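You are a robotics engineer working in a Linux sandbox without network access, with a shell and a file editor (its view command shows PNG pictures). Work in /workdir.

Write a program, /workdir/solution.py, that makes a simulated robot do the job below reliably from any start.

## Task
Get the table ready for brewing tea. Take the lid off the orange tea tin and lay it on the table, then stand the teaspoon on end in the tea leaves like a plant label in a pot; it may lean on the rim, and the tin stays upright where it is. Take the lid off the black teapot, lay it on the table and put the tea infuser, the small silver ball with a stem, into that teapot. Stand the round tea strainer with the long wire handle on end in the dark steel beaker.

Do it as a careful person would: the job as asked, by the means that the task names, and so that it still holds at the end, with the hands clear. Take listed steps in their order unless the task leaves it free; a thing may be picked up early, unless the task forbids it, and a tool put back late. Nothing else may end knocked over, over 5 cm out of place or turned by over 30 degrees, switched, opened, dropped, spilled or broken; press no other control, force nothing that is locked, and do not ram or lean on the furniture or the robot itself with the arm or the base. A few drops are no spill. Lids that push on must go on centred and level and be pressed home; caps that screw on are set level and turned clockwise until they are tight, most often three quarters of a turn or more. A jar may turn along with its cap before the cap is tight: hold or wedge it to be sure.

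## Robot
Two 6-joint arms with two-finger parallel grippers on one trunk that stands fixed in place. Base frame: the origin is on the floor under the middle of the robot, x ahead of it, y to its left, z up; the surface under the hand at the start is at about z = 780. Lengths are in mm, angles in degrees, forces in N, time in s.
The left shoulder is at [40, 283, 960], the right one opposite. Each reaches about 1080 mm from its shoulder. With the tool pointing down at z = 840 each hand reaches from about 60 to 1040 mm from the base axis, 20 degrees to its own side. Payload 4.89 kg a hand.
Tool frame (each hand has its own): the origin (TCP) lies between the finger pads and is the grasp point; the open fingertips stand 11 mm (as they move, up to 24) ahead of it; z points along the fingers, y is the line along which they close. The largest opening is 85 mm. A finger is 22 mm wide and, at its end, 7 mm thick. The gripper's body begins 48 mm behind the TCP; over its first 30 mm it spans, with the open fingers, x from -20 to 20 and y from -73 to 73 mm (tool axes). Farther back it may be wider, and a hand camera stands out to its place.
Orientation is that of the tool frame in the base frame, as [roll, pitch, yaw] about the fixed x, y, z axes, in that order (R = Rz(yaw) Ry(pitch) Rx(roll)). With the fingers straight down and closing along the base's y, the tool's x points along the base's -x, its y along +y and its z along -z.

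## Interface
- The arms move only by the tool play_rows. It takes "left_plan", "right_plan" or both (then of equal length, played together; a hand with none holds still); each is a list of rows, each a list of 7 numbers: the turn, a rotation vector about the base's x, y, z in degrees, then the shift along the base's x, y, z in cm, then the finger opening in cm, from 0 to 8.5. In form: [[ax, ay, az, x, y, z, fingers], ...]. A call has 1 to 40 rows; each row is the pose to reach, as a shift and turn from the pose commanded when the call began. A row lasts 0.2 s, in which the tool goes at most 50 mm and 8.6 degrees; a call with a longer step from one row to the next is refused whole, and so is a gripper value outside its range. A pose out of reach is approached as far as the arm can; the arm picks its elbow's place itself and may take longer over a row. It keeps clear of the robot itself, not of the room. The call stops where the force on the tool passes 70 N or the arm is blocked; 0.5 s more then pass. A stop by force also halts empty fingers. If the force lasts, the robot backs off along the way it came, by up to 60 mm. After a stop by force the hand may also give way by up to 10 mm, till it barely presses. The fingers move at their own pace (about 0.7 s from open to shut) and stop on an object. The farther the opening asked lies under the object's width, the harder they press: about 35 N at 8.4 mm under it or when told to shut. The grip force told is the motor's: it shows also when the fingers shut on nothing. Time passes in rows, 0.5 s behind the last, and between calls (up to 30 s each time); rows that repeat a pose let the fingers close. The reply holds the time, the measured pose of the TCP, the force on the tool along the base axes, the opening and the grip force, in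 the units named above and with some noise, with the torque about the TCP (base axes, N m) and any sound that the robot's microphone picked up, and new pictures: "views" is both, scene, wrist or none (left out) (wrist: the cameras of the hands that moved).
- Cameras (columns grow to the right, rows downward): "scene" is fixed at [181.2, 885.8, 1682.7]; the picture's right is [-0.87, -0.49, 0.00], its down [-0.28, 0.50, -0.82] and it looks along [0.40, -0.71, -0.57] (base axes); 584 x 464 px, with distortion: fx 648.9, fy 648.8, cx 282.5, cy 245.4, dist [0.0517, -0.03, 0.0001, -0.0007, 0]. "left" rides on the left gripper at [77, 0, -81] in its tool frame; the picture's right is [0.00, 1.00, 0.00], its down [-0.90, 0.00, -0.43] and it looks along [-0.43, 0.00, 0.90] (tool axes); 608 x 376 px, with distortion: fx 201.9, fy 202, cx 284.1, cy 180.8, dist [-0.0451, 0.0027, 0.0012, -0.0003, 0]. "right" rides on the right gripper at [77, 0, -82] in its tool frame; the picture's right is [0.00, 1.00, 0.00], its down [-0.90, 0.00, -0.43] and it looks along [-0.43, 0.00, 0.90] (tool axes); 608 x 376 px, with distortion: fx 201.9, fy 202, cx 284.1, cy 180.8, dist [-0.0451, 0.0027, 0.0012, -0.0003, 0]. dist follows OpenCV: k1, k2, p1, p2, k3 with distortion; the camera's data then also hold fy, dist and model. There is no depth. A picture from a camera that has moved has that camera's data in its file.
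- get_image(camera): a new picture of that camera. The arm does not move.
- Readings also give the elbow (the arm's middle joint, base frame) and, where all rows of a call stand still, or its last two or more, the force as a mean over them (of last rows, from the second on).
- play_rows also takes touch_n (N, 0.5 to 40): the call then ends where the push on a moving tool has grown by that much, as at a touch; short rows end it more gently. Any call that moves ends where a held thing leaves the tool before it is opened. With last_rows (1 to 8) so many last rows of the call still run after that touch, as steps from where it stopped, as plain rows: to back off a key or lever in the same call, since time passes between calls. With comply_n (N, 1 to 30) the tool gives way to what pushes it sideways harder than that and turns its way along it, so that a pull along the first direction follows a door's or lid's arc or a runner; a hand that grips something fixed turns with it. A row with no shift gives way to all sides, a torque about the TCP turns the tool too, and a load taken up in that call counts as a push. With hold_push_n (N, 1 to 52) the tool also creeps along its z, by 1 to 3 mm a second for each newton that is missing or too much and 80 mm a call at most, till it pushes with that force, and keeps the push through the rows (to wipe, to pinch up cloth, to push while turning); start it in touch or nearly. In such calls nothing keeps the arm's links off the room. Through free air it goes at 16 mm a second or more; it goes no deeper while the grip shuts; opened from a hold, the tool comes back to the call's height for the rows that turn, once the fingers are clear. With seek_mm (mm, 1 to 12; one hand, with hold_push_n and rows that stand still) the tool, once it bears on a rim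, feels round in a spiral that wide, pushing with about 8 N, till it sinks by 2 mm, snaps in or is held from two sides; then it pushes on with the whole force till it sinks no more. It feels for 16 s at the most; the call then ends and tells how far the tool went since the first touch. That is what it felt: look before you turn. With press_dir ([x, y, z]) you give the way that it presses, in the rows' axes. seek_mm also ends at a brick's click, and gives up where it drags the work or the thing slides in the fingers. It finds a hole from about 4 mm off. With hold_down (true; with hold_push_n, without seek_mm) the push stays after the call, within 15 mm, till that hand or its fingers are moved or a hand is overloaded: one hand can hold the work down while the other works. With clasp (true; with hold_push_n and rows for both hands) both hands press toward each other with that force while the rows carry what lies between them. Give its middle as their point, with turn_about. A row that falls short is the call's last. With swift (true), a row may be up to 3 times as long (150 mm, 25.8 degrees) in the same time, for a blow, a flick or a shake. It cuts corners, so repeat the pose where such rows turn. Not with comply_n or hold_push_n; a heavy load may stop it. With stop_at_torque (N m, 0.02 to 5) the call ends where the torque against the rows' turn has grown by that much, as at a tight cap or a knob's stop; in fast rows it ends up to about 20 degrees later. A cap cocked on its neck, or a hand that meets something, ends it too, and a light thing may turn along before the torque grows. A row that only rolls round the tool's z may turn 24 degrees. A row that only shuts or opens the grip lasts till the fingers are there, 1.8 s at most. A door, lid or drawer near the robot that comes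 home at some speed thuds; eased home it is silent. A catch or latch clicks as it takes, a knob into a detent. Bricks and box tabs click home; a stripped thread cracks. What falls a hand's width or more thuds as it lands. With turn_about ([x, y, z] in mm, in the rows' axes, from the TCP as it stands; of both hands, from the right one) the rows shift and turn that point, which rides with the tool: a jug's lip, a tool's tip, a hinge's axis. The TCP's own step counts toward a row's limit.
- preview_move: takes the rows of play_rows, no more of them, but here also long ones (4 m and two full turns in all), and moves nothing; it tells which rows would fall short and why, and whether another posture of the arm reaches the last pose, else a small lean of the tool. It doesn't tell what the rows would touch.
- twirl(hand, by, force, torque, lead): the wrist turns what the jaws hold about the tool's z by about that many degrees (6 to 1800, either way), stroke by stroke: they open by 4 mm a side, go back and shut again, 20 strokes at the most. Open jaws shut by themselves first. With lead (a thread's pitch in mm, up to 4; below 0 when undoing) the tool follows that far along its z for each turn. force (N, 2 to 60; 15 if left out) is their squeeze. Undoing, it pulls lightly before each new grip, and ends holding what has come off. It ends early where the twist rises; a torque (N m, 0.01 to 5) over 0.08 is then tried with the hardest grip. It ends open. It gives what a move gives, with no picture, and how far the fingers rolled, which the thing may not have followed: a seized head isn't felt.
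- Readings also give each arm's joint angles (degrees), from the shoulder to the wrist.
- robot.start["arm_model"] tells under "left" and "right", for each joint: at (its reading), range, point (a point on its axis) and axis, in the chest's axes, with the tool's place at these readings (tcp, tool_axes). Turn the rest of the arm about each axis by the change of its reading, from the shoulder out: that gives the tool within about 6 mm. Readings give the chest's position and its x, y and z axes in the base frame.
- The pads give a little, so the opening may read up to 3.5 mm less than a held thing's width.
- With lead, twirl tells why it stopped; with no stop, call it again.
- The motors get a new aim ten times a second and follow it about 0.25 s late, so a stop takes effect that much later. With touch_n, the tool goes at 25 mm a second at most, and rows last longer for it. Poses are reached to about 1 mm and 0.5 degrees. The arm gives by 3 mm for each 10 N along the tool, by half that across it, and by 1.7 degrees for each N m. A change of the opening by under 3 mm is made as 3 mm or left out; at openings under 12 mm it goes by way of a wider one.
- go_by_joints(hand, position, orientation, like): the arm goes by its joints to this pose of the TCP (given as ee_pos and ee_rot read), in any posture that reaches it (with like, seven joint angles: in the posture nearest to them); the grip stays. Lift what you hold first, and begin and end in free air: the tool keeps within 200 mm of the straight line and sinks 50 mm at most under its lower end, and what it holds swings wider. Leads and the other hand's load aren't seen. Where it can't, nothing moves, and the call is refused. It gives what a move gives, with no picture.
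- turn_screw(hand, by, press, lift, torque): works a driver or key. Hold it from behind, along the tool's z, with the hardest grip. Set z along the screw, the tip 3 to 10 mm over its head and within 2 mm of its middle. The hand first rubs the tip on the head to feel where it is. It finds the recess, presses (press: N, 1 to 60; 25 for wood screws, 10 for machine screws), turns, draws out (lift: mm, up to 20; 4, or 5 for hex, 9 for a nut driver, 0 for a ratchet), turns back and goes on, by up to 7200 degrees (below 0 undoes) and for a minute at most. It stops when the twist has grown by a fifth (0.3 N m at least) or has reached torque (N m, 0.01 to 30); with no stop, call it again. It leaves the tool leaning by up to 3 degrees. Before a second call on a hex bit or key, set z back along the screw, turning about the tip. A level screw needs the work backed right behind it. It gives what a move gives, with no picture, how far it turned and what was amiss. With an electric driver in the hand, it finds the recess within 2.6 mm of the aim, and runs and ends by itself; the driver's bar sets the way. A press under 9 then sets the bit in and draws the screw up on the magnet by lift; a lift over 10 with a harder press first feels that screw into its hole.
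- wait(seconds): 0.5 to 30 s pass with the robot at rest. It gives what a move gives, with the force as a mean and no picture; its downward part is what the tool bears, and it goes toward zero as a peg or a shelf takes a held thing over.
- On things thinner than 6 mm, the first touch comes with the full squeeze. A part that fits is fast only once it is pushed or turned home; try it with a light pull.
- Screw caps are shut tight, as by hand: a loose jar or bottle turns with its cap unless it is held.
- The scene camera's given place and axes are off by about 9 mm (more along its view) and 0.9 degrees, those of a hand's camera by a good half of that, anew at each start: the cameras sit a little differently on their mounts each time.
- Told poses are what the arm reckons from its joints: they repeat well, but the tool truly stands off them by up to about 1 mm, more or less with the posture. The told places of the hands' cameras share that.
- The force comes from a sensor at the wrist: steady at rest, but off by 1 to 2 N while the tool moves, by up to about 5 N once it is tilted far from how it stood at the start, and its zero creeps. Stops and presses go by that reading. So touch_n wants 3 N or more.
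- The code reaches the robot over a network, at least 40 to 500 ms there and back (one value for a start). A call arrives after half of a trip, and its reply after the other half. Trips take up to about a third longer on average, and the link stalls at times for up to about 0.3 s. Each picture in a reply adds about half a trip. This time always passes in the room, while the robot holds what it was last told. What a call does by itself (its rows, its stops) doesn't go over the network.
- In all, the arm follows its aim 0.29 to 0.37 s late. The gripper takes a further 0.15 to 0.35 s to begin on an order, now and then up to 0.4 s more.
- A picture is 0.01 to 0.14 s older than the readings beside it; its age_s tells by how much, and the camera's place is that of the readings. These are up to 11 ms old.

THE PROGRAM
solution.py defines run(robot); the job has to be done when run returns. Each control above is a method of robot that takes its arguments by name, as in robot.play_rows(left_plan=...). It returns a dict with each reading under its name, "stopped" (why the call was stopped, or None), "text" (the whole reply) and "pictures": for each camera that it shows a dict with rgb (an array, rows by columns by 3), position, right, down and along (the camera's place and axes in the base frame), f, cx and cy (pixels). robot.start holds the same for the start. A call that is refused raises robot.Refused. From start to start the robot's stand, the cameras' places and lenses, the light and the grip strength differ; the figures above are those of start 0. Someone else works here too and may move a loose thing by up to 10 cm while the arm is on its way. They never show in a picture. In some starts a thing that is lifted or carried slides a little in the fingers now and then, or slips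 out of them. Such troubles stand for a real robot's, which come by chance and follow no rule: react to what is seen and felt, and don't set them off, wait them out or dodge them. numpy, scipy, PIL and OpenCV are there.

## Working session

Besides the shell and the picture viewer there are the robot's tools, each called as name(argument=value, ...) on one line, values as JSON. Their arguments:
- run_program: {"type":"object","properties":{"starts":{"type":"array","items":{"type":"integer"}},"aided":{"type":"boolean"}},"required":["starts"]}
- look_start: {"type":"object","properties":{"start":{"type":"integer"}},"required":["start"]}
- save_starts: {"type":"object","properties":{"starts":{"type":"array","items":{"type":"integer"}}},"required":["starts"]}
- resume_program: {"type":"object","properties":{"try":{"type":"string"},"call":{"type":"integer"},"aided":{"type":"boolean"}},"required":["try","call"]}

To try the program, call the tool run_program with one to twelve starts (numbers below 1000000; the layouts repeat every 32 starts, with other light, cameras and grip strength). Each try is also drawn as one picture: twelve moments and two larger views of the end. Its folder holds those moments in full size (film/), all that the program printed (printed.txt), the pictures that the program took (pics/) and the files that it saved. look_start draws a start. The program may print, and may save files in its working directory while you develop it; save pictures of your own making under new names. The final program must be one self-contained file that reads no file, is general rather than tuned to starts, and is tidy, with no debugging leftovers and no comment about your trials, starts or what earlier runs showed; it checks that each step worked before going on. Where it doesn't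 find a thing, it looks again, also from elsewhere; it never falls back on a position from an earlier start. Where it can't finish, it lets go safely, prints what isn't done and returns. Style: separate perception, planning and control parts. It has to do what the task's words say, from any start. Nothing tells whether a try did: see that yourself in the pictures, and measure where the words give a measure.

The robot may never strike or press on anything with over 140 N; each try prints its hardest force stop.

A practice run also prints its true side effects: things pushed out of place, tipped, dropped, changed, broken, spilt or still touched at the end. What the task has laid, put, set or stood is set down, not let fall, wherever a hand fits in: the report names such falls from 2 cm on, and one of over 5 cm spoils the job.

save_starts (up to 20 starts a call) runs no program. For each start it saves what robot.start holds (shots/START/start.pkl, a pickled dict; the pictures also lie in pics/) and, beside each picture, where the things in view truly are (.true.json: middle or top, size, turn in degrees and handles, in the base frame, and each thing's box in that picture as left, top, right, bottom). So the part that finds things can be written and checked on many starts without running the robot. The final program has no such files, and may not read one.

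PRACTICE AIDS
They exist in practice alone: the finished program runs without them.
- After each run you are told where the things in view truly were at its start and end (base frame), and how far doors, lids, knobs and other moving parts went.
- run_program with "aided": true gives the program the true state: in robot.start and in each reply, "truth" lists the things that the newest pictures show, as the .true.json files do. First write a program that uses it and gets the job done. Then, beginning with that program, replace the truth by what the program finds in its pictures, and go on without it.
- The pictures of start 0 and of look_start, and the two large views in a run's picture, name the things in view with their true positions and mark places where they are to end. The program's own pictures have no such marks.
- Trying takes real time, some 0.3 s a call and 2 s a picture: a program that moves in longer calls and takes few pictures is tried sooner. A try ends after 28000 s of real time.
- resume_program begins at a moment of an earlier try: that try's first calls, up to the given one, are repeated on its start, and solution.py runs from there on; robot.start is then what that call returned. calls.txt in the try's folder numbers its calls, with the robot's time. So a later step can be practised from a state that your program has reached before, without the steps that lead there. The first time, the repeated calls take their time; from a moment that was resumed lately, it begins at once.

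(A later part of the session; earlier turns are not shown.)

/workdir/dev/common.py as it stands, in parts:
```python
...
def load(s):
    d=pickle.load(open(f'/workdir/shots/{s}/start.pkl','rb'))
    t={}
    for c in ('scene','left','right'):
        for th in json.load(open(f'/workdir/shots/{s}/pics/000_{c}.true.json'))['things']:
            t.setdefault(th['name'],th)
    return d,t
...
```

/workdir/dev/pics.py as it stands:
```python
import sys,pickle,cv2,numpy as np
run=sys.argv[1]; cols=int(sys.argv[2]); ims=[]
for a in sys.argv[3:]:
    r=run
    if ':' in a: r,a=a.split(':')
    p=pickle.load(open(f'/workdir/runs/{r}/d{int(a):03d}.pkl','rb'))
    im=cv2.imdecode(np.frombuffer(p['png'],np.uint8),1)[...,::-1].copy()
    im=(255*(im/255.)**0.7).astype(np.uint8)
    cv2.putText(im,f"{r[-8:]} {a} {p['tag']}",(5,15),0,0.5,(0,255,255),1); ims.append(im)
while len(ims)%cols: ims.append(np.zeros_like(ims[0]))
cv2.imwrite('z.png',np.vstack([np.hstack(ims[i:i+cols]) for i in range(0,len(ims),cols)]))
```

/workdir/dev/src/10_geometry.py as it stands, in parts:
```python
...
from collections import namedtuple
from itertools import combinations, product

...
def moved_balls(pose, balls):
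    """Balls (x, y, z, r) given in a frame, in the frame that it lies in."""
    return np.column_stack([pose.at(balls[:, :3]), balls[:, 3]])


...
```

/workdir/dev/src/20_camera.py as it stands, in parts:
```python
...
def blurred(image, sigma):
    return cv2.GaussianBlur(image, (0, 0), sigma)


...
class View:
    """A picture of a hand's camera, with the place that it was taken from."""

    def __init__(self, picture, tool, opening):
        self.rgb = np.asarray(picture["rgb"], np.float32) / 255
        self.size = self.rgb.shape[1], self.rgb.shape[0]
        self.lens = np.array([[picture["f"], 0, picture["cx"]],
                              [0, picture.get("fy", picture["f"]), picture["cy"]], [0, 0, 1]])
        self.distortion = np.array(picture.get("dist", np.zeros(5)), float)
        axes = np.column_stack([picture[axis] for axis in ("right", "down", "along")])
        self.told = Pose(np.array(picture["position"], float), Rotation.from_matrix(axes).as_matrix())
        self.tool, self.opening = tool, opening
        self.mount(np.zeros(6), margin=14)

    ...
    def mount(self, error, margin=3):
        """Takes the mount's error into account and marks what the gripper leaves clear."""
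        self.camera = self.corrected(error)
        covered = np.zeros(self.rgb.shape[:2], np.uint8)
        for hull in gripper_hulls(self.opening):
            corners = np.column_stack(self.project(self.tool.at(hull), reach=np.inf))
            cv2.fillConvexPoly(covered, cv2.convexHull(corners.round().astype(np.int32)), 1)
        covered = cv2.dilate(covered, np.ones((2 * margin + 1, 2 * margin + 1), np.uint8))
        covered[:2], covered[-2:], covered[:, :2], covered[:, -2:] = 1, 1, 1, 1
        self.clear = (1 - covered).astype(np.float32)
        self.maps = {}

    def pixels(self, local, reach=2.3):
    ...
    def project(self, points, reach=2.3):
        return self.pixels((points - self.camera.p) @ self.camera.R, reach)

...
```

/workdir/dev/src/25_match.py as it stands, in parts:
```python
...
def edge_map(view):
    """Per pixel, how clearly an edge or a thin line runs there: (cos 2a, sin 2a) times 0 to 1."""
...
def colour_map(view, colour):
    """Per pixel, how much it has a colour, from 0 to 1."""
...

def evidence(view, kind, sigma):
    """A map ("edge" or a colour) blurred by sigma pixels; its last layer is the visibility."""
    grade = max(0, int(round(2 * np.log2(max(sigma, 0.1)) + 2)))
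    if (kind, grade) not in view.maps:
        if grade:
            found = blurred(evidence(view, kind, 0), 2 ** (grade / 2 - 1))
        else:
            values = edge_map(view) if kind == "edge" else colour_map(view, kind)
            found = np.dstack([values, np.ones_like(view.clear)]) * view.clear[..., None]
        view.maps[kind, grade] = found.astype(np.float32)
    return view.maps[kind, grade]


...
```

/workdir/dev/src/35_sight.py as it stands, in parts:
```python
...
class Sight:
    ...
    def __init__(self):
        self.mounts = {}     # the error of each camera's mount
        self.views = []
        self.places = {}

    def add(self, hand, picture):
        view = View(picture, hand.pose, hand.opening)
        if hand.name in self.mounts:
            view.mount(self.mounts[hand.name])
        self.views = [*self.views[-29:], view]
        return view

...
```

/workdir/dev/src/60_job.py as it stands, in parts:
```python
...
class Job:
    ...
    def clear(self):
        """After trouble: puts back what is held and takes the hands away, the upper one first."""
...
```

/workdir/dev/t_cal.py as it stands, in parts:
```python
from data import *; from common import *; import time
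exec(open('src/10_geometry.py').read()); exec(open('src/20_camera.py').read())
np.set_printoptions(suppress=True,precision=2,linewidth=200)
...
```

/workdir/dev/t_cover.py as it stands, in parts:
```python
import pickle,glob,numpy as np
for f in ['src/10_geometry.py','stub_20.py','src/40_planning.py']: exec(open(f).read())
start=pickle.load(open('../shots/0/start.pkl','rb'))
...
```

View /workdir/dev/z.png

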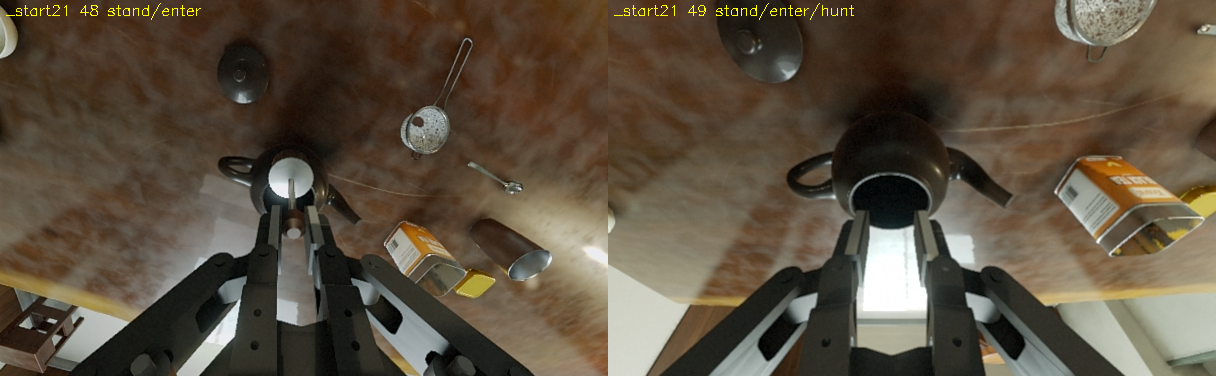

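```bash
cd /workdir/runs; sed -n '597,760p' 014_start23/log.txt | cut -c1-210 | grep -v "rest/go\|hunt/go"
```

```text
 729.7 r stand/feel n21 at [ 764.7 -155.8  903.9] e [ 0.1 -0.3 -0.2] w 15.6 F [-0.4 -0.8 -0.9] 
 731.8 r stand/let_go/fingers n3 at [ 764.7 -155.9  903.8] e [ 0.1 -0.4 -0.3] w 26.2 F [ 0.  -0.7 -0.5] 
 734.2 r stand/let_go/move n7 at [ 717.6 -172.9  938.2] e [-0.7 -0.2  0.1] w 26.2 F [ 0.4 -1.  -1.6] 
   TRUTH infuser [781.0, -150.0, 925.0] -> [786.0, -148.0, 842.0] yaw -25.0 -> -24.0 tilt 0 z [787.0, 897.0]
 734.2 PIC 105 right stand
   stands infuser False  {'name': 'tea infuser', 'centre': [786.0, -148.0, 842.0], 'size': [42.0, 42.0, 110.0], 'yaw': -24.0, 'tilt': 0, 'foot_top_z': [787.0, 897.0]}
PRINT Trouble: the infuser is not seen standing in the teapot.
 738.6 PIC 106 right stand/hunt
   find infuser False  reach 170 cpu 0.2
 742.0 PIC 107 right stand/hunt
   find infuser False  reach 170 cpu 0.2
 745.7 PIC 108 right stand/hunt
   find infuser False  reach 170 cpu 0.2
 754.4 PIC 109 left stand/hunt
   find infuser False  reach 170 cpu 0.2
 764.6 PIC 110 right stand/hunt
   find infuser False  reach 170 cpu 0.3
 769.5 PIC 111 right stand/hunt
   find infuser False  reach 170 cpu 0.2
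 776.7 PIC 112 left stand/hunt
   find infuser False  reach 170 cpu 0.3
 785.9 PIC 113 right stand/hunt
   find infuser False  reach 170 cpu 0.3
 796.8 PIC 114 left stand/hunt
   find infuser False  reach 170 cpu 0.3
 807.0 r stand/has_fallen_in/go n14 at [ 798.1 -168.5 1002.3] e [ 0.5 -0.  -0.1] w 26.2 F [-0.7  0.3  0.7] 
 807.0 PIC 115 right stand/has_fallen_in
 811.1 r stand/has_fallen_in/go n12 at [ 797.4 -133.4 1002. ] e [-0.2 -0.  -0.4] w 26.2 F [-0.5  0.4 -0.1] 
 811.1 PIC 116 right stand/has_fallen_in
   note infuser[0] [ 776.7 -150.9  787. ] yaw 39.8 err [-3.5 -1.5 -0.3] yaw -24.0
   stands infuser True 0.59 {'name': 'tea infuser', 'centre': [786.0, -148.0, 842.0], 'size': [42.0, 42.0, 110.0], 'yaw': -24.0, 'tilt': 0, 'foot_top_z': [787.0, 897.0]}
 820.8 l stand/take/go n18 at [631.7  19.6 869.1] e [-0.1  0.2 -0.2] w 85.1 F [-2.2 -0.1 -0.6] 
 820.8 PIC 117 left stand/take
   nearby strainer fit 0.73 off 0.9
   note strainer[0] [625.4  19.2 780. ] yaw -0.8 err [-0.1 -0.2  0. ] yaw 0.0
 824.2 l stand/take/grip/feel n8 at [632.6  19.5 843.4] e [0.2 0.4 0.1] w 85.1 F [-3.  -0.1 -0.6] 
 824.2 PIC 118 left stand/take/grip
   nearby strainer fit 0.75 off 1.3
   note strainer[0] [625.4  18.9 780. ] yaw 1.2 err [-0.1 -2.1  0. ] yaw 0.0
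 826.4 l stand/take/grip/feel n2 at [632.7  18.4 843.2] e [ 0.3 -0.6 -0.2] w 85.1 F [-3.2  0.8 -0.4] 
 829.1 l stand/take/grip/feel n8 at [632.4  18.4 819.5] e [ 0.  -0.6  0.2] w 85.1 F [-2.2 -0.3  0.1] 
 829.1 PIC 119 left stand/take/grip
   nearby strainer fit 0.74 off 1.3
   note strainer[0] [625.7  18.9 780. ] yaw -0.8 err [ 0.2 -0.5  0. ] yaw 0.0
 832.0 l stand/take/grip/fingers n3 at [632.5  18.4 819.7] e [0.1 0.  0.2] w 64.2 F [-2.2 -0.3 -0.1] 
 833.9 l stand/take/move n6 at [632.4  18.5 866.5] e [ 0.   0.1 -3. ] w 29.3 F [-1.9  0.7 -1.4] STOP stopped in row 5 (left hand): the held thing left the tool; the commanded pose is now the measured one
PRINT Trouble: the strainer slipped out of the fingers.
 839.5 l clear/let_go/fingers n3 at [632.3  18.5 866.7] e [-0.1  0.   0.2] w 84.7 F [-2.3  0.8 -1.6] 
 842.4 l clear/let_go/move n7 at [664.5  19.1 917.1] e [-0.4 -0.   0.2] w 84.7 F [-2.8  0.4 -0.9] 
 844.7 PIC 120 left stand/hunt
   note strainer[0] [625.8  22.7 780. ] yaw 2.6 err [-0.7  0.6  0. ] yaw 3.0
   find strainer True 0.61 reach 170 cpu 0.3
 848.2 PIC 121 left stand/hunt
   note strainer[0] [625.8  22.4 780. ] yaw 2.4 err [-0.7  0.5  0. ] yaw 3.0
   find strainer True 0.71 reach 60 cpu 0.3
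 851.9 l stand/take/go n8 at [632.8  22.4 869.6] e [ 0.  -0.3  0.3] w 84.7 F [-2.4  0.4 -0.6] 
 851.9 PIC 122 left stand/take
   nearby strainer fit 0.70 off 0.4
   note strainer[0] [625.9  22.4 780. ] yaw 2.9 err [-0.5  0.1  0. ] yaw 3.0
 855.3 l stand/take/grip/feel n8 at [633.   22.6 843.5] e [ 0.1 -0.2  0.2] w 84.7 F [-2.6  0.1 -1.1] 
 855.3 PIC 123 left stand/take/grip
   nearby strainer fit 0.71 off 0.1
   note strainer[0] [625.9  22.4 780. ] yaw 2.8 err [-0.5  0.2  0. ] yaw 3.0
 857.3 l stand/take/grip/feel n2 at [633.2  23.6 843.5] e [0.3 0.8 0. ] w 84.7 F [-2.8 -0.3 -0.8] 
 860.0 l stand/take/grip/feel n8 at [632.9  22.9 818.9] e [-0.   0.1 -0.4] w 84.7 F [-3.2  0.2 -0.6] 
 860.0 PIC 124 left stand/take/grip
   nearby strainer fit 0.72 off 0.5
   note strainer[0] [626.3  22.1 780. ] yaw 2.7 err [-0.2 -0.   0. ] yaw 3.0
 862.9 l stand/take/grip/fingers n3 at [633.   23.  819.2] e [0.1 0.1 0.3] w 64.2 F [-2.9  0.2 -0.5] 
 865.2 l stand/take/move n6 at [633.   23.2 869. ] e [0.1 0.3 0.1] w 64.2 F [-2.3  0.7 -1.2] 
 869.2 l stand/enter/go n14 at [ 688.2  310.5 1064.5] e [-0.2  0.   0.5] w 63.5 F [3.  0.2 0.1] 
 869.2 PIC 125 left stand/enter
   INHAND strainer [ 6.3  0.3 -4.4] tilt 74
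   nearby beaker fit 0.63 off 1.2
   note beaker[0] [748.  299.2 780. ] yaw 0.0 err [-2.  -0.8 -1. ] yaw -90.0
 872.0 l stand/enter/move n4 at [ 746.3  300.1 1063.3] e [ 0.  -0.  -0.7] w 63.5 F [2.7 0.9 0.7] 
 875.0 l stand/enter/feel n10 at [ 746.2  300.3 1018.6] e [-0.1  0.2 -0.4] w 63.5 F [3.3 0.9 0.7] 
 875.0 PIC 126 left stand/enter
   INHAND strainer [ 5.5  0.1 -4.9] tilt 74
   nearby beaker fit 0.72 off 3.1
 881.1 l stand/feel n22 at [738.  301.7 937.8] e [0.4 0.  0.1] w 63.5 F [2.8 0.8 0.2] 
 882.6 l stand/feel n3 at [737.2 301.7 933.2] e [ 0.4 -0.1  3.2] w 63.5 F [2.7 0.7 1.2] STOP stopped in row 3 (left hand): the force on the tool changed by as much as was asked; the commanded pose now lies on t
 884.6 l stand/feel n9 at [727.3 303.8 933.8] e [20.6 -3.2  3.5] w 63.5 F [3.2 1.4 1.6] STOP stopped in row 5 (left hand): the force on the tool changed by as much as was asked; the commanded pose now lies on t
 887.0 l stand/let_go/fingers n3 at [727.4 303.7 933.8] e [ 0.1 -0.1  0. ] w 85.1 F [3.2 0.9 1.2] 
 889.7 l stand/let_go/move n8 at [684.9 311.2 975. ] e [ 0.5 -0.3 -0. ] w 85.1 F [3.  1.6 0.4] 
   TRUTH strainer [741.0, 301.0, 964.0] -> [774.0, 289.0, 876.0] yaw -19.0 -> -23.0 tilt 42 z [796.0, 956.0]
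 889.7 PIC 127 left stand
   stands strainer False  {'name': 'tea strainer', 'centre': [774.0, 289.0, 876.0], 'size': [184.0, 65.0, 47.0], 'yaw': -23.0, 'tilt': 42, 'foot_top_z': [796.0, 956.0], 'handles': [[752.0, 298.0, 842.0]]}
PRINT Trouble: the strainer is not seen standing in the beaker.
 893.0 PIC 128 left stand/hunt
   find strainer False  reach 170 cpu 0.3
 896.4 PIC 129 left stand/hunt
   find strainer False  reach 170 cpu 0.3
 900.3 PIC 130 left stand/hunt
   find strainer False  reach 170 cpu 0.3
 905.0 PIC 131 left stand/hunt
   find strainer False  reach 170 cpu 0.2
 908.7 PIC 132 left stand/hunt
   find strainer False  reach 170 cpu 0.3
 913.6 PIC 133 left stand/hunt
   find strainer False  reach 170 cpu 0.3
 918.2 PIC 134 left stand/hunt
   find strainer False  reach 170 cpu 0.3
 924.1 PIC 135 left stand/hunt
   find strainer False  reach 170 cpu 0.3
 928.6 PIC 136 left stand/hunt
   find strainer False  reach 170 cpu 0.3
 932.3 l stand/has_fallen_in/go n9 at [ 769.3  281.3 1002. ] e [ 0.4 -0.4 -0.4] w 85.1 F [ 0.6  0.  -0.6] 
 932.3 PIC 137 left stand/has_fallen_in
 936.8 l stand/has_fallen_in/go n12 at [ 768.9  316.4 1002.2] e [-0.  -0.4 -0.2] w 85.1 F [-0.4  0.3 -1.2] 
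 936.8 PIC 138 left stand/has_fallen_in
   note strainer[0] [826.4 273.  893.6] yaw -18.5 err [ 8.8 -1.3 -4.7] yaw -13.0
   stands strainer True 0.49 {'name': 'tea strainer', 'centre': [774.0, 290.0, 876.0], 'size': [184.0, 65.0, 47.0], 'yaw': -13.0, 'tilt': 44, 'foot_top_z': [793.0, 958.0], 'handles': [[752.0, 294.0, 841.0]]}
PRINT Not done: stand the teaspoon in the tin.
END {'name': 'tea strainer', 'centre': [774.0, 290.0, 876.0], 'size': [184.0, 65.0, 47.0], 'yaw': -13.0, 'tilt': 44, 'foot_top_z': [793.0, 958.0], 'handles': [[752.0, 294.0, 841.0]]}
END {'name': 'tea tin', 'centre': [831.0, 149.0, 836.0], 'size': [74.0, 74.0, 113.0], 'yaw': -90.0, 'tilt': 0, 'foot_top_z': [780.0, 893.0]}
END {'name': 'teaspoon', 'centre': [650.0, 275.0, 787.0], 'size': [140.0, 29.0, 14.0], 'yaw': 94.0, 'tilt': 18, 'foot_top_z': [776.0, 799.0], 'handles': [[651.0, 255.0, 787.0]]}
END {'name': 'teapot lid', 'centre': [681.0, -331.0, 798.0], 'size': [77.0, 77.0, 36.0], 'yaw': -90.0, 'tilt': 0, 'foot_top_z': [780.0, 816.0], 'handles': [[681.0, -331.0, 812.0]]}
END {'name': 'tea infuser', 'centre': [786.0, -148.0, 842.0], 'size': [42.0, 42.0, 110.0], 'yaw': -24.0, 'tilt': 0, 'foot_top_z': [787.0, 897.0]}
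END {'name': 'dark teapot', 'centre': [780.0, -147.0, 833.0], 'size': [227.0, 126.0, 107.0], 'yaw': -90.0, 'tilt': 0, 'foot_top_z': [780.0, 887.0], 'handles': [[780.0, -256.0, 841.0]]}
END {'name': 'steel beaker', 'centre': [750.0, 300.0, 833.0], 'size': [77.0, 75.0, 105.0], 'yaw': -90.0, 'tilt': 0, 'foot_top_z': [780.0, 885.0]}
END {'name': 'lid', 'centre': [890.0, 387.0, 789.0], 'size': [82.0, 82.0, 18.0], 'yaw': -90.0, 'tilt': 0, 'foot_top_z': [780.0, 798.0]}
```

```bash
cd /workdir/runs; grep -n "PRINT" 014_start18/log.txt | head -20; grep -B6 -A3 "slipped" 014_start1[8]/log.txt 014_start21/log.txt | cut -c1-200 | sed 's/^014_start//' ; grep -B25 -m1 "no room" 014_start18/log.txt | cut -c1-200
```

```text
113:PRINT Trouble: the fingers did not shut on the spoon as they should.
137:PRINT Trouble: the fingers did not shut on the spoon as they should.
156:PRINT Trouble: the fingers did not shut on the spoon as they should.
175:PRINT Trouble: the fingers did not shut on the spoon as they should.
197:PRINT Trouble: the spoon slipped out of the fingers.
329:PRINT Trouble: the infuser did not find its way into the teapot.
432:PRINT Trouble: the infuser did not find its way into the teapot.
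535:PRINT Trouble: the infuser did not find its way into the teapot.
566:PRINT Trouble: the infuser slipped out of the fingers.
578:PRINT Trouble: there is no room to take the infuser.
579:PRINT Trouble: there is no room to take the strainer.
580:PRINT Trouble: there is no room to take the strainer.
581:PRINT Trouble: there is no room to take the strainer.
582:PRINT Trouble: there is no room to take the strainer.
583:PRINT Trouble: there is no room to take the strainer.
585:PRINT Not done: stand the teaspoon in the tin; put the infuser into the teapot; stand the strainer in the beaker.
18/log.txt-   nearby spoon fit 0.70 off 0.4
18/log.txt-   note spoon[0] [650.9 225.5 780. ] yaw 78.8 err [-0.2 -0.6  0. ] yaw 78.0
18/log.txt- 218.4 l stand/take/grip/fingers n3 at [631.8 130.2 806.9] e [0. 0. 0.] w 8.8 F [-0.4 -0.3  0. ] 
18/log.txt- 220.7 l stand/take/move n6 at [631.9 130.4 857.2] e [0.1 0.2 0.3] w 8.8 F [-0.4 -0.5 -0.9] 
18/log.txt- 226.6 l stand/enter/go n22 at [ 762.2  159.  1050. ] e [-0.1  0.1 -0.4] w 8.8 F [ 0.1  0.8 -1.8] 
18/log.txt- 228.8 l stand/enter/go n6 at [ 750.8  178.9 1043. ] e [-0.4 -0.2  0.4] w 0.0 F [ 0.2  2.1 -0.6] STOP stopped in row 6 (left hand): the held thing left the tool; the commanded pose
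18/log.txt:PRINT Trouble: the spoon slipped out of the fingers.
18/log.txt- 233.9 l clear/let_go/fingers n3 at [ 750.9  178.9 1043.2] e [0.1 0.  0.2] w 28.0 F [ 0.3  1.7 -0.9] 
18/log.txt- 237.2 l clear/let_go/move n8 at [ 700.6  196.9 1069.9] e [0.5 0.3 0.1] w 28.0 F [ 0.8  2.1 -1. ] 
18/log.txt- 240.9 l open_teapot/take/rest/go n13 at [ 469.8  400.1 1120. ] e [-0.2  0.1  0. ] w 28.0 F [ 0.1  0.3 -0.2] 
--
18/log.txt- 692.9 PIC 97 right stand/take/grip
18/log.txt-   nearby infuser fit 0.57 off 0.4
18/log.txt-   note infuser[0] [ 593.2 -150.9  790.9] yaw 0.5 err [-6.3  0.4 10.9] yaw -81.0
18/log.txt- 695.9 r stand/take/grip/fingers n3 at [ 592.8 -150.7  907.6] e [0.  0.1 0.1] w 15.7 F [-0.5  0.4  0.2] 
18/log.txt- 698.1 r stand/take/move n6 at [ 592.7 -150.5  957.4] e [-0.1  0.3 -0.1] w 15.7 F [-1.2  0.3 -0.9] 
18/log.txt- 700.5 r stand/enter/go n7 at [ 722.  -170.3 1033.3] e [-2.6  0.7 -0.4] w 0.0 F [-0.6  0.1 -0.6] STOP stopped in row 7 (right hand): the held thing left the tool; the commanded pos
18/log.txt:PRINT Trouble: the infuser slipped out of the fingers.
18/log.txt- 705.8 r clear/let_go/fingers n3 at [ 722.  -170.3 1033.3] e [0. 0. 0.] w 44.8 F [-0.8  0.1 -0.7] 
18/log.txt- 708.2 r clear/let_go/move n7 at [ 721.7 -170.3 1093.4] e [-0.4  0.1  0.1] w 44.8 F [-0.6  0.  -0.7] 
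18/log.txt- 710.4 r stand/hunt/go n5 at [ 726.5 -170.3  959.6] e [-0.9 -0.3 -0. ] w 44.8 F [-0.6  0.6 -0.4] 
--
21/log.txt- 242.1 l stand/take/grip/move n2 at [657.6 128.3 808.2] e [ 0.2  0.  -0.2] w 28.0 F [-0.7  0.1 -0.4] 
21/log.txt- 242.1 PIC 34 left stand/take/grip
21/log.txt-   nearby spoon fit 0.68 off 1.2
21/log.txt-   note spoon[0] [670.1 225.  780. ] yaw 82.3 err [ 1.8 -1.6  0. ] yaw 83.0
21/log.txt- 245.8 l stand/take/grip/fingers n3 at [657.6 128.3 808.2] e [0. 0. 0.] w 8.7 F [-0.9  0.2 -0.3] 
21/log.txt- 247.9 l stand/take/move n6 at [657.3 128.4 852.9] e [-0.3  0.1 -5.3] w 0.0 F [-1.   0.4 -0.3] STOP stopped in row 5 (left hand): the held thing left the tool; the commanded pose i
21/log.txt:PRINT Trouble: the spoon slipped out of the fingers.
21/log.txt- 254.1 l clear/let_go/fingers n3 at [657.3 128.5 853. ] e [0.  0.1 0.1] w 28.0 F [-1.   0.2 -0.4] 
21/log.txt- 256.8 l clear/let_go/move n7 at [652.8  96.2 903.2] e [-0.  -0.  -0.1] w 28.0 F [-1.   0.2 -0.4] 
21/log.txt- 261.3 l stand/hunt/go n15 at [676.2 225.  959.8] e [-0.2 -0.1  0.2] w 28.0 F [ 0.3 -0.2  0. ] 
--
21/log.txt- 975.4 r stand/take/grip/feel n8 at [ 595.4 -151.9  896.7] e [-0.5  0.5  0.3] w 45.6 F [-0.9 -0.6  0.1] 
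21/log.txt- 975.4 PIC 119 right stand/take/grip
21/log.txt-   nearby infuser fit 0.75 off 0.5
21/log.txt-   note infuser[0] [ 596.2 -153.   779.9] yaw 0.7 err [-0.1  0.2 -0.1] yaw -98.0
21/log.txt- 979.1 r stand/take/grip/fingers n3 at [ 595.5 -151.9  896.8] e [0.1 0.  0.1] w 15.7 F [-0.9 -0.5  0.2] 
21/log.txt- 981.8 r stand/take/move n6 at [ 595.6 -152.   946.9] e [ 0.2 -0.1  0.2] w 0.0 F [-0.4 -0.2  0.3] STOP stopped in row 6 (right hand): the held thing left the tool; the commanded po
21/log.txt:PRINT Trouble: the infuser slipped out of the fingers.
21/log.txt- 987.5 r clear/let_go/fingers n3 at [ 595.6 -152.   946.9] e [0. 0. 0.] w 45.6 F [-0.6 -0.5  0.1] 
21/log.txt- 990.2 r clear/let_go/move n7 at [ 594.7 -152.1 1007. ] e [-0.6 -0.1  0.1] w 45.6 F [-0.7  0.   0.7] 
21/log.txt- 993.6 r stand/take/rest/go n10 at [ 469.9 -400.  1119.5] e [-0.1  0.  -0.5] w 45.6 F [-0.7 -0.6  0.1] 
   note infuser[0] [ 594.2 -150.7  790.9] yaw 0.5 err [-5.3  0.6 10.9] yaw -81.0
 688.1 r stand/take/grip/feel n8 at [ 593.3 -149.8  932. ] e [0.1 0.3 0.6] w 44.8 F [-0.8  0.1  0.1] 
 688.1 PIC 96 right stand/take/grip
   nearby infuser fit 0.67 off 0.8
   note infuser[0] [ 593.5 -150.7  790.9] yaw 0.5 err [-6.   0.6 10.9] yaw -81.0
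 690.2 r stand/take/grip/feel n2 at [ 592.8 -150.8  932. ] e [ 0.4 -0.7  0. ] w 44.8 F [-0.4  0.1  0.1] 
 692.9 r stand/take/grip/feel n8 at [ 592.8 -150.8  907.5] e [ 0.4 -0.7  0.1] w 44.8 F [-0.4  0.3  0.4] 
 692.9 PIC 97 right stand/take/grip
   nearby infuser fit 0.57 off 0.4
   note infuser[0] [ 593.2 -150.9  790.9] yaw 0.5 err [-6.3  0.4 10.9] yaw -81.0
 695.9 r stand/take/grip/fingers n3 at [ 592.8 -150.7  907.6] e [0.  0.1 0.1] w 15.7 F [-0.5  0.4  0.2] 
 698.1 r stand/take/move n6 at [ 592.7 -150.5  957.4] e [-0.1  0.3 -0.1] w 15.7 F [-1.2  0.3 -0.9] 
 700.5 r stand/enter/go n7 at [ 722.  -170.3 1033.3] e [-2.6  0.7 -0.4] w 0.0 F [-0.6  0.1 -0.6] STOP stopped in row 7 (right hand): the held thing left the tool; the commanded pose is now the measure
PRINT Trouble: the infuser slipped out of the fingers.
 705.8 r clear/let_go/fingers n3 at [ 722.  -170.3 1033.3] e [0. 0. 0.] w 44.8 F [-0.8  0.1 -0.7] 
 708.2 r clear/let_go/move n7 at [ 721.7 -170.3 1093.4] e [-0.4  0.1  0.1] w 44.8 F [-0.6  0.  -0.7] 
 710.4 r stand/hunt/go n5 at [ 726.5 -170.3  959.6] e [-0.9 -0.3 -0. ] w 44.8 F [-0.6  0.6 -0.4] 
   TRUTH infuser [599.0, -151.0, 835.0] -> [634.0, -43.0, 810.0] yaw -81.0 -> -133.0 tilt 78 z [771.0, 849.0]
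 710.4 PIC 98 right stand/hunt
   note infuser[1] [650.6 -75.7 780. ] yaw -68.2 err [ 2.7  2.1 -8. ] yaw -133.0
   find infuser True 0.66 reach 170 cpu 0.2
 713.6 r stand/hunt/go n7 at [672.1 -57.6 918.5] e [0.6 0.6 0.1] w 44.8 F [-0.3 -0.1 -0.3] 
 713.6 PIC 99 right stand/hunt
   note infuser[1] [651.1 -76.3 780. ] yaw -68.2 err [ 3.2  1.5 -8. ] yaw -133.0
   find infuser True 0.74 reach 60 cpu 0.2
PRINT Trouble: there is no room to take the infuser.
```

```bash
cd /workdir/dev && python pics.py 014_start23 2 105 127 138 014_start18:99 100 014_start18:3; cd ../runs; grep -B3 -A3 "clear/set_down/feel" 014_start18/log.txt | cut -c1-170 | tail -24; grep -B8 -A12 " 99.9 l" 014_start21/log.txt | cut -c1-170
```

```text
   find teapot False  reach 130 cpu 0.0
PRINT Trouble: the infuser did not find its way into the teapot.
 394.3 r clear/set_down/go n6 at [ 599.8 -149.5  931.4] e [ 0.2 -0.3  0.1] w 15.7 F [-0.6  0.1 -0.3] 
 397.5 r clear/set_down/feel n12 at [ 600.5 -148.9  895.9] e [0.9 0.3 7.6] w 15.7 F [-0.6 -0.1  1.2] STOP stopped in row 12 (right hand): the force on the tool changed by
 399.6 r clear/set_down/let_go/fingers n3 at [ 600.4 -149.   895.9] e [-0.1 -0.1  0. ] w 45.5 F [-0.8 -0.3  0.3] 
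 402.2 r clear/set_down/let_go/move n8 at [ 600.  -149.4  955.6] e [-0.5 -0.6 -0.3] w 45.5 F [-0.7  0.1 -0.4] 
   note infuser[0] [ 600.8 -149.9  779.6] yaw 0.3 err [-122.4   20.1 -137.4] yaw -63.0
--
   find teapot False  reach 130 cpu 0.0
PRINT Trouble: the infuser did not find its way into the teapot.
 531.4 r clear/set_down/go n6 at [ 599.4 -149.8  931.1] e [-0.2 -0.1  0.1] w 15.7 F [-0.1 -0.2 -0.5] 
 534.2 r clear/set_down/feel n12 at [ 600.2 -149.8  902. ] e [ 0.6 -0.1 14. ] w 15.7 F [-0.5 -0.3  0.9] STOP stopped in row 10 (right hand): the force on the tool changed
 536.5 r clear/set_down/let_go/fingers n3 at [ 600.  -149.8  902. ] e [-0.2  0.   0. ] w 44.8 F [-0.7 -0.5  0. ] 
 539.3 r clear/set_down/let_go/move n8 at [ 598.8 -150.   961.8] e [-1.  -0.3 -0.2] w 44.8 F [-0.7 -0.2 -1.2] 
   note infuser[0] [ 600.8 -150.   785.6] yaw 0.4 err [-123.6   20.2 -126.4] yaw -61.0
--
   find teapot False  reach 130 cpu 0.0
PRINT Trouble: the infuser did not find its way into the teapot.
 667.5 r clear/set_down/go n6 at [ 595.6 -150.5  937.6] e [-0.4 -0.6  0.4] w 15.7 F [-0.5  0.8 -0.4] 
 670.4 r clear/set_down/feel n12 at [ 596.1 -150.1  907.6] e [ 0.1 -0.2 13.4] w 15.7 F [0.  0.5 0.9] STOP stopped in row 10 (right hand): the force on the tool changed by
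 672.6 r clear/set_down/let_go/fingers n3 at [ 596.  -150.1  907.6] e [-0.1  0.   0. ] w 44.8 F [-0.3  0.1  0.1] 
 675.3 r clear/set_down/let_go/move n8 at [ 595.3 -150.4  968.3] e [-0.3 -0.5  0.7] w 44.8 F [-0.7  0.1 -0.7] 
   note infuser[0] [ 596.  -150.9  791. ] yaw 0.5 err [-132.4   17.4 -114. ] yaw -61.0
  91.8 PIC 17 left open_tin
   nearby tin lid fit 0.79 off 2.7
   note tin lid[0] [831.5 145.4 878. ] yaw 1.4 err [ 0.5 -2.6  0. ] yaw -90.0
  95.3 l open_tin/grip/feel n8 at [831.6 146.7 918.3] e [0.1 1.3 0.2] w 85.1 F [ 0.1 -0.2  0.3] 
  95.3 PIC 18 left open_tin/grip
   nearby tin lid fit 0.73 off 1.1
   note tin lid[0] [831.5 144.6 878. ] yaw 0.7 err [ 0.5 -3.4  0. ] yaw -90.0
  97.7 l open_tin/grip/feel n2 at [831.2 144.5 918.6] e [-0.3 -0.1  0.3] w 85.1 F [ 0.1  0.  -0.2] 
  99.9 l open_tin/grip/feel n8 at [831.3 144.5 903.6] e [-0.2 -0.1  9.5] w 85.1 F [ 0.  -0.5  0.9] STOP stopped in row 7 (left hand): the force on the tool changed by as 
 101.6 l open_tin/grip/move n3 at [831.4 144.5 918.3] e [-0.1 -0.1  0.2] w 85.1 F [ 0.   0.  -0.2] 
 101.6 PIC 19 left open_tin/grip
   nearby tin lid fit 0.75 off 0.8
   note tin lid[0] [831.5 145.1 878. ] yaw 1.4 err [ 0.5 -2.9  0. ] yaw -90.0
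 104.0 l open_tin/grip/feel n2 at [831.4 144.6 918.2] e [-0.1 -0.5 -0.1] w 85.1 F [ 0.   0.2 -0.2] 
 106.7 l open_tin/grip/feel n8 at [831.5 144.9 893.9] e [-0.  -0.2 -0.2] w 85.1 F [0.1 0.  0.1] 
 106.7 PIC 20 left open_tin/grip
   nearby tin lid fit 0.68 off 2.1
   note tin lid[0] [830.5 144.8 878. ] yaw 3.4 err [-0.5 -3.2  0. ] yaw -90.0
 110.3 l open_tin/grip/fingers n3 at [831.9 145.6 895.2] e [0.4 0.7 1.3] w 82.0 F [-0.9  3.6  2.1] 
 112.8 l open_tin/move n7 at [832.1 145.2 905.9] e [ 0.2 -0.4 -1.3] w 82.0 F [-0.2  1.6 -0.8] 
 114.9 l open_tin/move n5 at [831.3 144.5 943.8] e [-0.6 -1.1 -1.4] w 82.0 F [-0.1 -0.1 -0.3] 
```

View /workdir/dev/z.png

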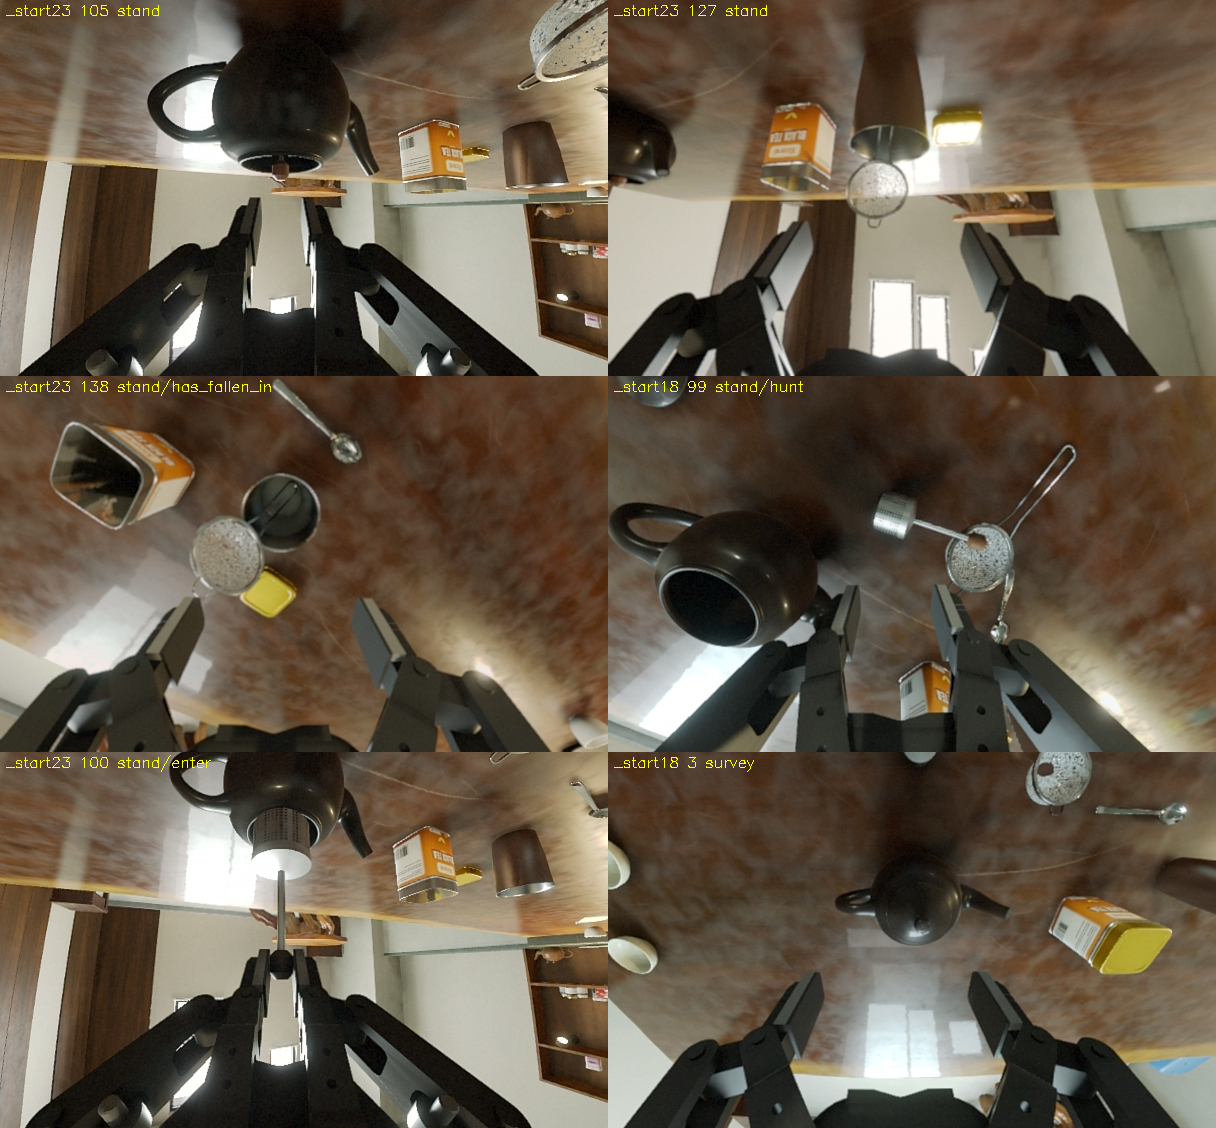

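```bash
cd /workdir/runs; grep -h "calibrate" 014_start*/log.txt; sed -n '24,75p' 014_start21/log.txt | cut -c1-150 | grep -v "PIC\|nearby"; for r in 18 23; do grep "note tin lid\[0\]" 014_start$r/log.txt | cut -c1-100 | sed -n '2p;5p;9p;11p'; done; for r in 18 20 21 23; do echo $r; grep -h "note \(spoon\|infuser\|strainer\)\[0\]" 014_start$r/log.txt | cut -c1-100 | sed -n '4,6p'; done
```

```text
   calibrate [-2.08, 0.33, 0.42, 0.01, 0.1, 0.16] 719
   calibrate [-0.13, 2.34, 1.95, -0.27, -0.41, -0.03] 645
   calibrate [2.1, -2.9, -3.35, 0.05, -0.27, -0.72] 607
   calibrate [2.95, 0.36, 2.53, 0.23, 0.07, 0.06] 624
   calibrate [-6.15, -0.75, -8.57, -0.26, 0.19, -0.98] 748
   calibrate [2.25, -2.52, 2.11, -0.13, -0.12, 0.04] 645
   calibrate [1.51, 4.54, -6.14, -0.49, 0.36, -0.01] 672
   calibrate [2.29, -1.56, 3.59, -0.75, 0.49, -0.44] 669
   find tin lid True 0.67 reach 480 cpu 2.5
   note beaker[0] [750.8 299.8 780. ] yaw 0.0 err [ 0.8 -0.2 -1. ] yaw -90.0
   find beaker True 0.8 reach 480 cpu 0.7
   note strainer[0] [625.5  20.5 780. ] yaw -1.2 err [0.  1.5 0. ] yaw 0.0
   find strainer True 0.73 reach 480 cpu 1.3
   note infuser[0] [ 601.  -150.5  780. ] yaw 0.0 err [ 1.  -0.5  0. ] yaw -90.0
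   find infuser True 0.78 reach 480 cpu 0.3
   note teapot lid[0] [ 781.  -150.2  878. ] yaw 90.1 err [ 1.  -0.2  0. ] yaw -90.0
   find teapot lid True 0.4 reach 480 cpu 2.7
   note spoon[0] [660.  226.2 780. ] yaw 90.6 err [ 0.5 -0.7  0. ] yaw 90.0
   find spoon True 0.67 reach 480 cpu 10.1
  62.6 l open_tin/go n22 at [814.5 155.2 964.6] e [-0.1  0.3  0.1] w 85.1 F [-0.1  0.   0.1] 
  64.7 l open_tin/go n5 at [831.6 148.9 944.1] e [-0.2 -0.3 -0. ] w 85.1 F [-0.3  0.   0.2] 
   note tin lid[0] [830.5 147.4 878. ] yaw 0.7 err [ 0.5 -2.6  0. ] yaw -90.0
  71.1 r open_tin/go n22 at [700.8 146.  930.4] e [-0.2  0.1  0. ] w 85.1 F [ 0.5 -3.3 -2.6] 
   note tin lid[0] [830.5 147.7 878. ] yaw 0.7 err [ 0.5 -2.3  0. ] yaw -90.0
  75.0 r open_tin/feel n10 at [730.3 146.4 903.1] e [-0.4 -0.1 -0.5] w 85.1 F [ 0.2 -3.1 -2.4] 
   note tin lid[0] [830.5 147.7 878. ] yaw 0.7 err [ 0.5 -2.3  0. ] yaw -90.0
  78.5 r open_tin/feel n8 at [756.7 145.9 879.7] e [-0.  -0.9 -0.5] w 85.1 F [ 0.3 -3.2 -2.7] 
   note tin lid[0] [830.5 147.4 878. ] yaw 0.3 err [ 0.5 -2.6  0. ] yaw -90.0
  82.2 r open_tin/feel n9 at [782.4 147.2 856.5] e [-0.4  0.1 -0.3] w 85.1 F [-0.2 -3.1 -2.1] 
   note tin lid[0] [830.5 147.4 878. ] yaw 0.3 err [ 0.5 -2.6  0. ] yaw -90.0
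  85.3 r open_tin/feel n6 at [798.9 146.9 841.9] e [-0.2 -0.3 -0.1] w 85.1 F [-0.2 -3.  -2.7] 
   note tin lid[0] [830.5 147.7 878. ] yaw 0.3 err [ 0.5 -2.3  0. ] yaw -90.0
  88.3 r open_tin/feel n5 at [812.4 147.4 830. ] e [-0.1 -0.2  0. ] w 85.1 F [ 0.1 -3.8 -2.7] 
   note tin lid[0] [830.5 147.4 878. ] yaw 0.7 err [ 0.5 -2.6  0. ] yaw -90.0
  91.8 r open_tin/fingers n3 at [812.3 147.3 830.2] e [-0.2 -0.3  0.2] w 73.6 F [ 0.3 -3.6 -2.7] 
   note tin lid[0] [831.5 145.4 878. ] yaw 1.4 err [ 0.5 -2.6  0. ] yaw -90.0
  95.3 l open_tin/grip/feel n8 at [831.6 146.7 918.3] e [0.1 1.3 0.2] w 85.1 F [ 0.1 -0.2  0.3] 
   note tin lid[0] [831.5 144.6 878. ] yaw 0.7 err [ 0.5 -3.4  0. ] yaw -90.0
  97.7 l open_tin/grip/feel n2 at [831.2 144.5 918.6] e [-0.3 -0.1  0.3] w 85.1 F [ 0.1  0.  -0.2] 
  99.9 l open_tin/grip/feel n8 at [831.3 144.5 903.6] e [-0.2 -0.1  9.5] w 85.1 F [ 0.  -0.5  0.9] STOP stopped in row 7 (left hand): the force on the
 101.6 l open_tin/grip/move n3 at [831.4 144.5 918.3] e [-0.1 -0.1  0.2] w 85.1 F [ 0.   0.  -0.2] 
   note tin lid[0] [829.3 151.  878. ] yaw 0.7 err [-0.7  1.   0. ] yaw -90.0
   note tin lid[0] [829.3 151.  878. ] yaw 0.7 err [-0.7  1.   0. ] yaw -90.0
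   note tin lid[0] [829.7 152.3 878. ] yaw 0.7 err [-0.3  1.3  0. ] yaw -90.0
   note tin lid[0] [829.7 152.  878. ] yaw 0.3 err [-0.3  1.   0. ] yaw -90.0
   note tin lid[0] [830.5 149.  878. ] yaw 0.0 err [ 0.5 -1.   0. ] yaw -90.0
   note tin lid[0] [830.5 149.  878. ] yaw -0.3 err [ 0.5 -1.   0. ] yaw -90.0
   note tin lid[0] [831.  148.3 878. ] yaw 0.7 err [ 1.  -0.7  0. ] yaw -90.0
   note tin lid[0] [830.3 147.5 878. ] yaw -0.7 err [ 0.3 -1.5  0. ] yaw -90.0
18
   note spoon[0] [658.8 226.4 780. ] yaw 91.6 err [ 0.  -0.5  0. ] yaw 90.0
   note spoon[0] [659.6 226.7 780. ] yaw 91.1 err [ 0.4 -0.3  0. ] yaw 90.0
   note spoon[0] [659.5 227.  780. ] yaw 90.8 err [0.2 0.  0. ] yaw 90.0
20
   note spoon[0] [660.3 226.  780. ] yaw 91.6 err [ 1.6 -1.   0. ] yaw 90.0
   note spoon[0] [661.1 225.7 780. ] yaw 90.1 err [ 1.1 -1.3  0. ] yaw 90.0
   note spoon[0] [661.4 225.7 780. ] yaw 89.8 err [ 1.2 -1.3  0. ] yaw 90.0
21
   note spoon[0] [661.7 224.9 780. ] yaw 91.6 err [ 3.  -2.1  0. ] yaw 90.0
   note spoon[0] [661.5 225.2 780. ] yaw 91.6 err [ 2.7 -1.8  0. ] yaw 90.0
   note spoon[0] [662.3 225.5 780. ] yaw 89.6 err [ 1.9 -1.5  0. ] yaw 90.0
23
   note spoon[0] [673.  309.5 780. ] yaw 90.8 err [ -1.4 -11.5   0. ] yaw 91.0
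   note spoon[0] [675.3 320.2 780. ] yaw 89.4 err [-0.2 -0.8  0. ] yaw 91.0
   note spoon[0] [676.4 318.3 780. ] yaw 88.9 err [ 0.5 -2.7  0. ] yaw 91.0
```

```bash
cd /workdir/dev && python - <<'E'
def sub(path, old, new, count=1):
    s=open(path).read()
    assert s.count(old)>=1, (path, old)
    open(path,'w').write(s.replace(old,new,count))
sub('src/10_geometry.py','from itertools','from functools import lru_cache\nfrom itertools')
# memory
sub('src/25_match.py','''def evidence(view, kind, sigma):
    """A map ("edge" or a colour) blurred by sigma pixels; its last layer is the visibility."""
    grade = max(0, int(round(2 * np.log2(max(sigma, 0.1)) + 2)))
    if (kind, grade) not in view.maps:
        if grade:
            found = blurred(evidence(view, kind, 0), 2 ** (grade / 2 - 1))
        else:
            values = edge_map(view) if kind == "edge" else colour_map(view, kind)
            found = np.dstack([values, np.ones_like(view.clear)]) * view.clear[..., None]
        view.maps[kind, grade] = found.astype(np.float32)
    return view.maps[kind, grade]
''','''@lru_cache(maxsize=64)
def graded_map(view, kind, grade):
    if grade:
        return blurred(graded_map(view, kind, 0), 2 ** (grade / 2 - 1))
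    values = edge_map(view) if kind == "edge" else colour_map(view, kind)
    return (np.dstack([values, np.ones_like(view.clear)]) * view.clear[..., None]).astype(np.float32)


def evidence(view, kind, sigma):
    """A map ("edge" or a colour) blurred by about sigma pixels; its last layer is the visibility."""
    return graded_map(view, kind, max(0, int(round(2 * np.log2(max(sigma, 0.1)) + 2))))
''')
sub('src/20_camera.py','        self.maps = {}\n','')
# load mask
sub('src/20_camera.py','def __init__(self, picture, tool, opening):','def __init__(self, picture, tool, opening, carried=()):')
sub('src/20_camera.py','self.tool, self.opening = tool, opening\n','self.tool, self.opening, self.carried = tool, opening, carried\n')
sub('src/20_camera.py','''        covered = cv2.dilate(''','''        for *centre, radius in self.carried:
            size = self.lens[0, 0] * radius / np.linalg.norm(centre - self.camera.p)
            cv2.circle(covered, tuple(map(int, self.project(np.array(centre)))), int(size), 1, -1)
        covered = cv2.dilate(''')
sub('src/20_camera.py','marks what the gripper leaves clear','marks what the gripper and its load leave clear')
sub('src/35_sight.py','''        view = View(picture, hand.pose, hand.opening)
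''','''        carried = moved_balls(hand.pose @ hand.load.held, hand.load.form.balls) if hand.load else ()
        view = View(picture, hand.pose, hand.opening, carried)
''')
E
cat lib.py data.py | head -60; cat t_pot2.py | head -40
```

```text
from data import *; from common import *; import time,os
for f in sorted(glob.glob('src/[123]*.py')): exec(open(f).read())
np.set_printoptions(suppress=True,precision=2,linewidth=200)
CAL=pickle.load(open('cal.pkl','rb'))
def mk(p,run=None):
    tp,tR,op,_=p['tool'][p['hand']]; v=View(p,Pose(tp,tR),op)
    run=run or p['file'].split('/')[-2]
    if (run,p['hand']) in CAL: v.mount(CAL[run,p['hand']])
    return v
def tpose(p,k):
    t=p['truth'][k]; c=np.array(t['centre']); yaw=t['yaw']
    if k=='teapot': yaw+=180; c=c-3*level(yaw)
    return standing(c[0],c[1],yaw,{'tin lid':98,'teapot lid':98}.get(k,0) if t['foot_top_z'][0]>850 else 0)
def vrect(v,T,o,u,w,ur,vr,s=4,g=0.6,grid=10):
    c=dict(position=v.camera.p,right=v.camera.R[:,0],down=v.camera.R[:,1],along=v.camera.R[:,2],f=v.lens[0,0],fy=v.lens[1,1],cx=v.lens[0,2],cy=v.lens[1,2],dist=v.distortion,rgb=(v.rgb*255).astype(np.uint8))
    return rect(c,T.at(o),T.R@np.array(u,float),T.R@np.array(w,float),ur,vr,s,g,grid)
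def tag(P,t,h=None,n=0): return [p for p in P if p['tag']==t and (h is None or p['hand']==h)][n]
import pickle,glob,numpy as np,cv2
def runpics(run):
    out=[]
    for f in sorted(glob.glob(f'/workdir/runs/{run}/d[0-9]*.pkl')):
        d=pickle.load(open(f,'rb')); d['rgb']=cv2.imdecode(np.frombuffer(d.pop('png'),np.uint8),1); d['file']=f
        for k in ('position','right','down','along','dist'): d[k]=np.array(d[k],float)
        out.append(d)
    return out
RUNS=['010_start3']+[f'011_start{s}' for s in (1,2,4,5,8,11,19,22)]
def label(im,t):
    im=im.copy(); cv2.putText(im,t,(4,14),0,0.45,(255,255,0),1); return im
from t_find import *
import copy
cases=[]
for r in RUNS+R12:
    for p in (D12[r] if r in D12 else runpics(r)):
        tl=p['truth'].get('teapot lid')
        if not tl or tl['tilt']>5: continue
        if p['tag'] in('hover teapot lid','at teapot lid','inspect teapot lid'): cases.append(('pot '+p['tag'][:3],p,0))
        if p['tag'] in('laid teapot lid','near fallen teapot lid','fallen teapot lid') and tl['centre'][2]<800: cases.append(('table '+p['tag'][:4],p,1))
for sg in eval(sys.argv[1]):
    EDGE_BLUR['soft']=sg; res={}
    for name,p,fi in cases:
        v=mk(p); f=FORMS['teapot lid'][fi]; L=copy.copy(f.look); L.edges='soft'
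        T=tplace(p['truth']['teapot' if fi==0 else 'teapot lid'],'teapot' if fi==0 else 'teapot lid').shifted(f.height*UP)
        m=search(L,[v],T,HERE,(10,10,0),(0,0,10*(fi==0)))[0]
        pot=np.array(p['truth']['teapot']['centre'])
        def allowed(pl):
            ray=unit(pl-v.camera.p); d=pot-v.camera.p
            return (np.linalg.norm(pl-T.p,axis=1)>20)&((np.linalg.norm(np.cross(ray,d),axis=1)>75)|(fi==0))
        F=search(L,[v],T,HERE,(130,130,0),(0,0,0),allowed)
        F=[x.fit for x in F if np.linalg.norm(x.pose.p-T.p)>25]
        res.setdefault(name,[]).append([m.fit,max(F,default=0),*(v.tool.R.T@(m.pose.p-T.p))[:2]])
    for k,a in res.items():
        a=np.array(a); print(sg,k,len(a),'true',a[:,0].min().round(2),a[:,0].mean().round(2),'false',a[:,1].max().round(2),a[:,1].mean().round(2),'err',a[:,2:].mean(0),a[:,2:].std(0))
```

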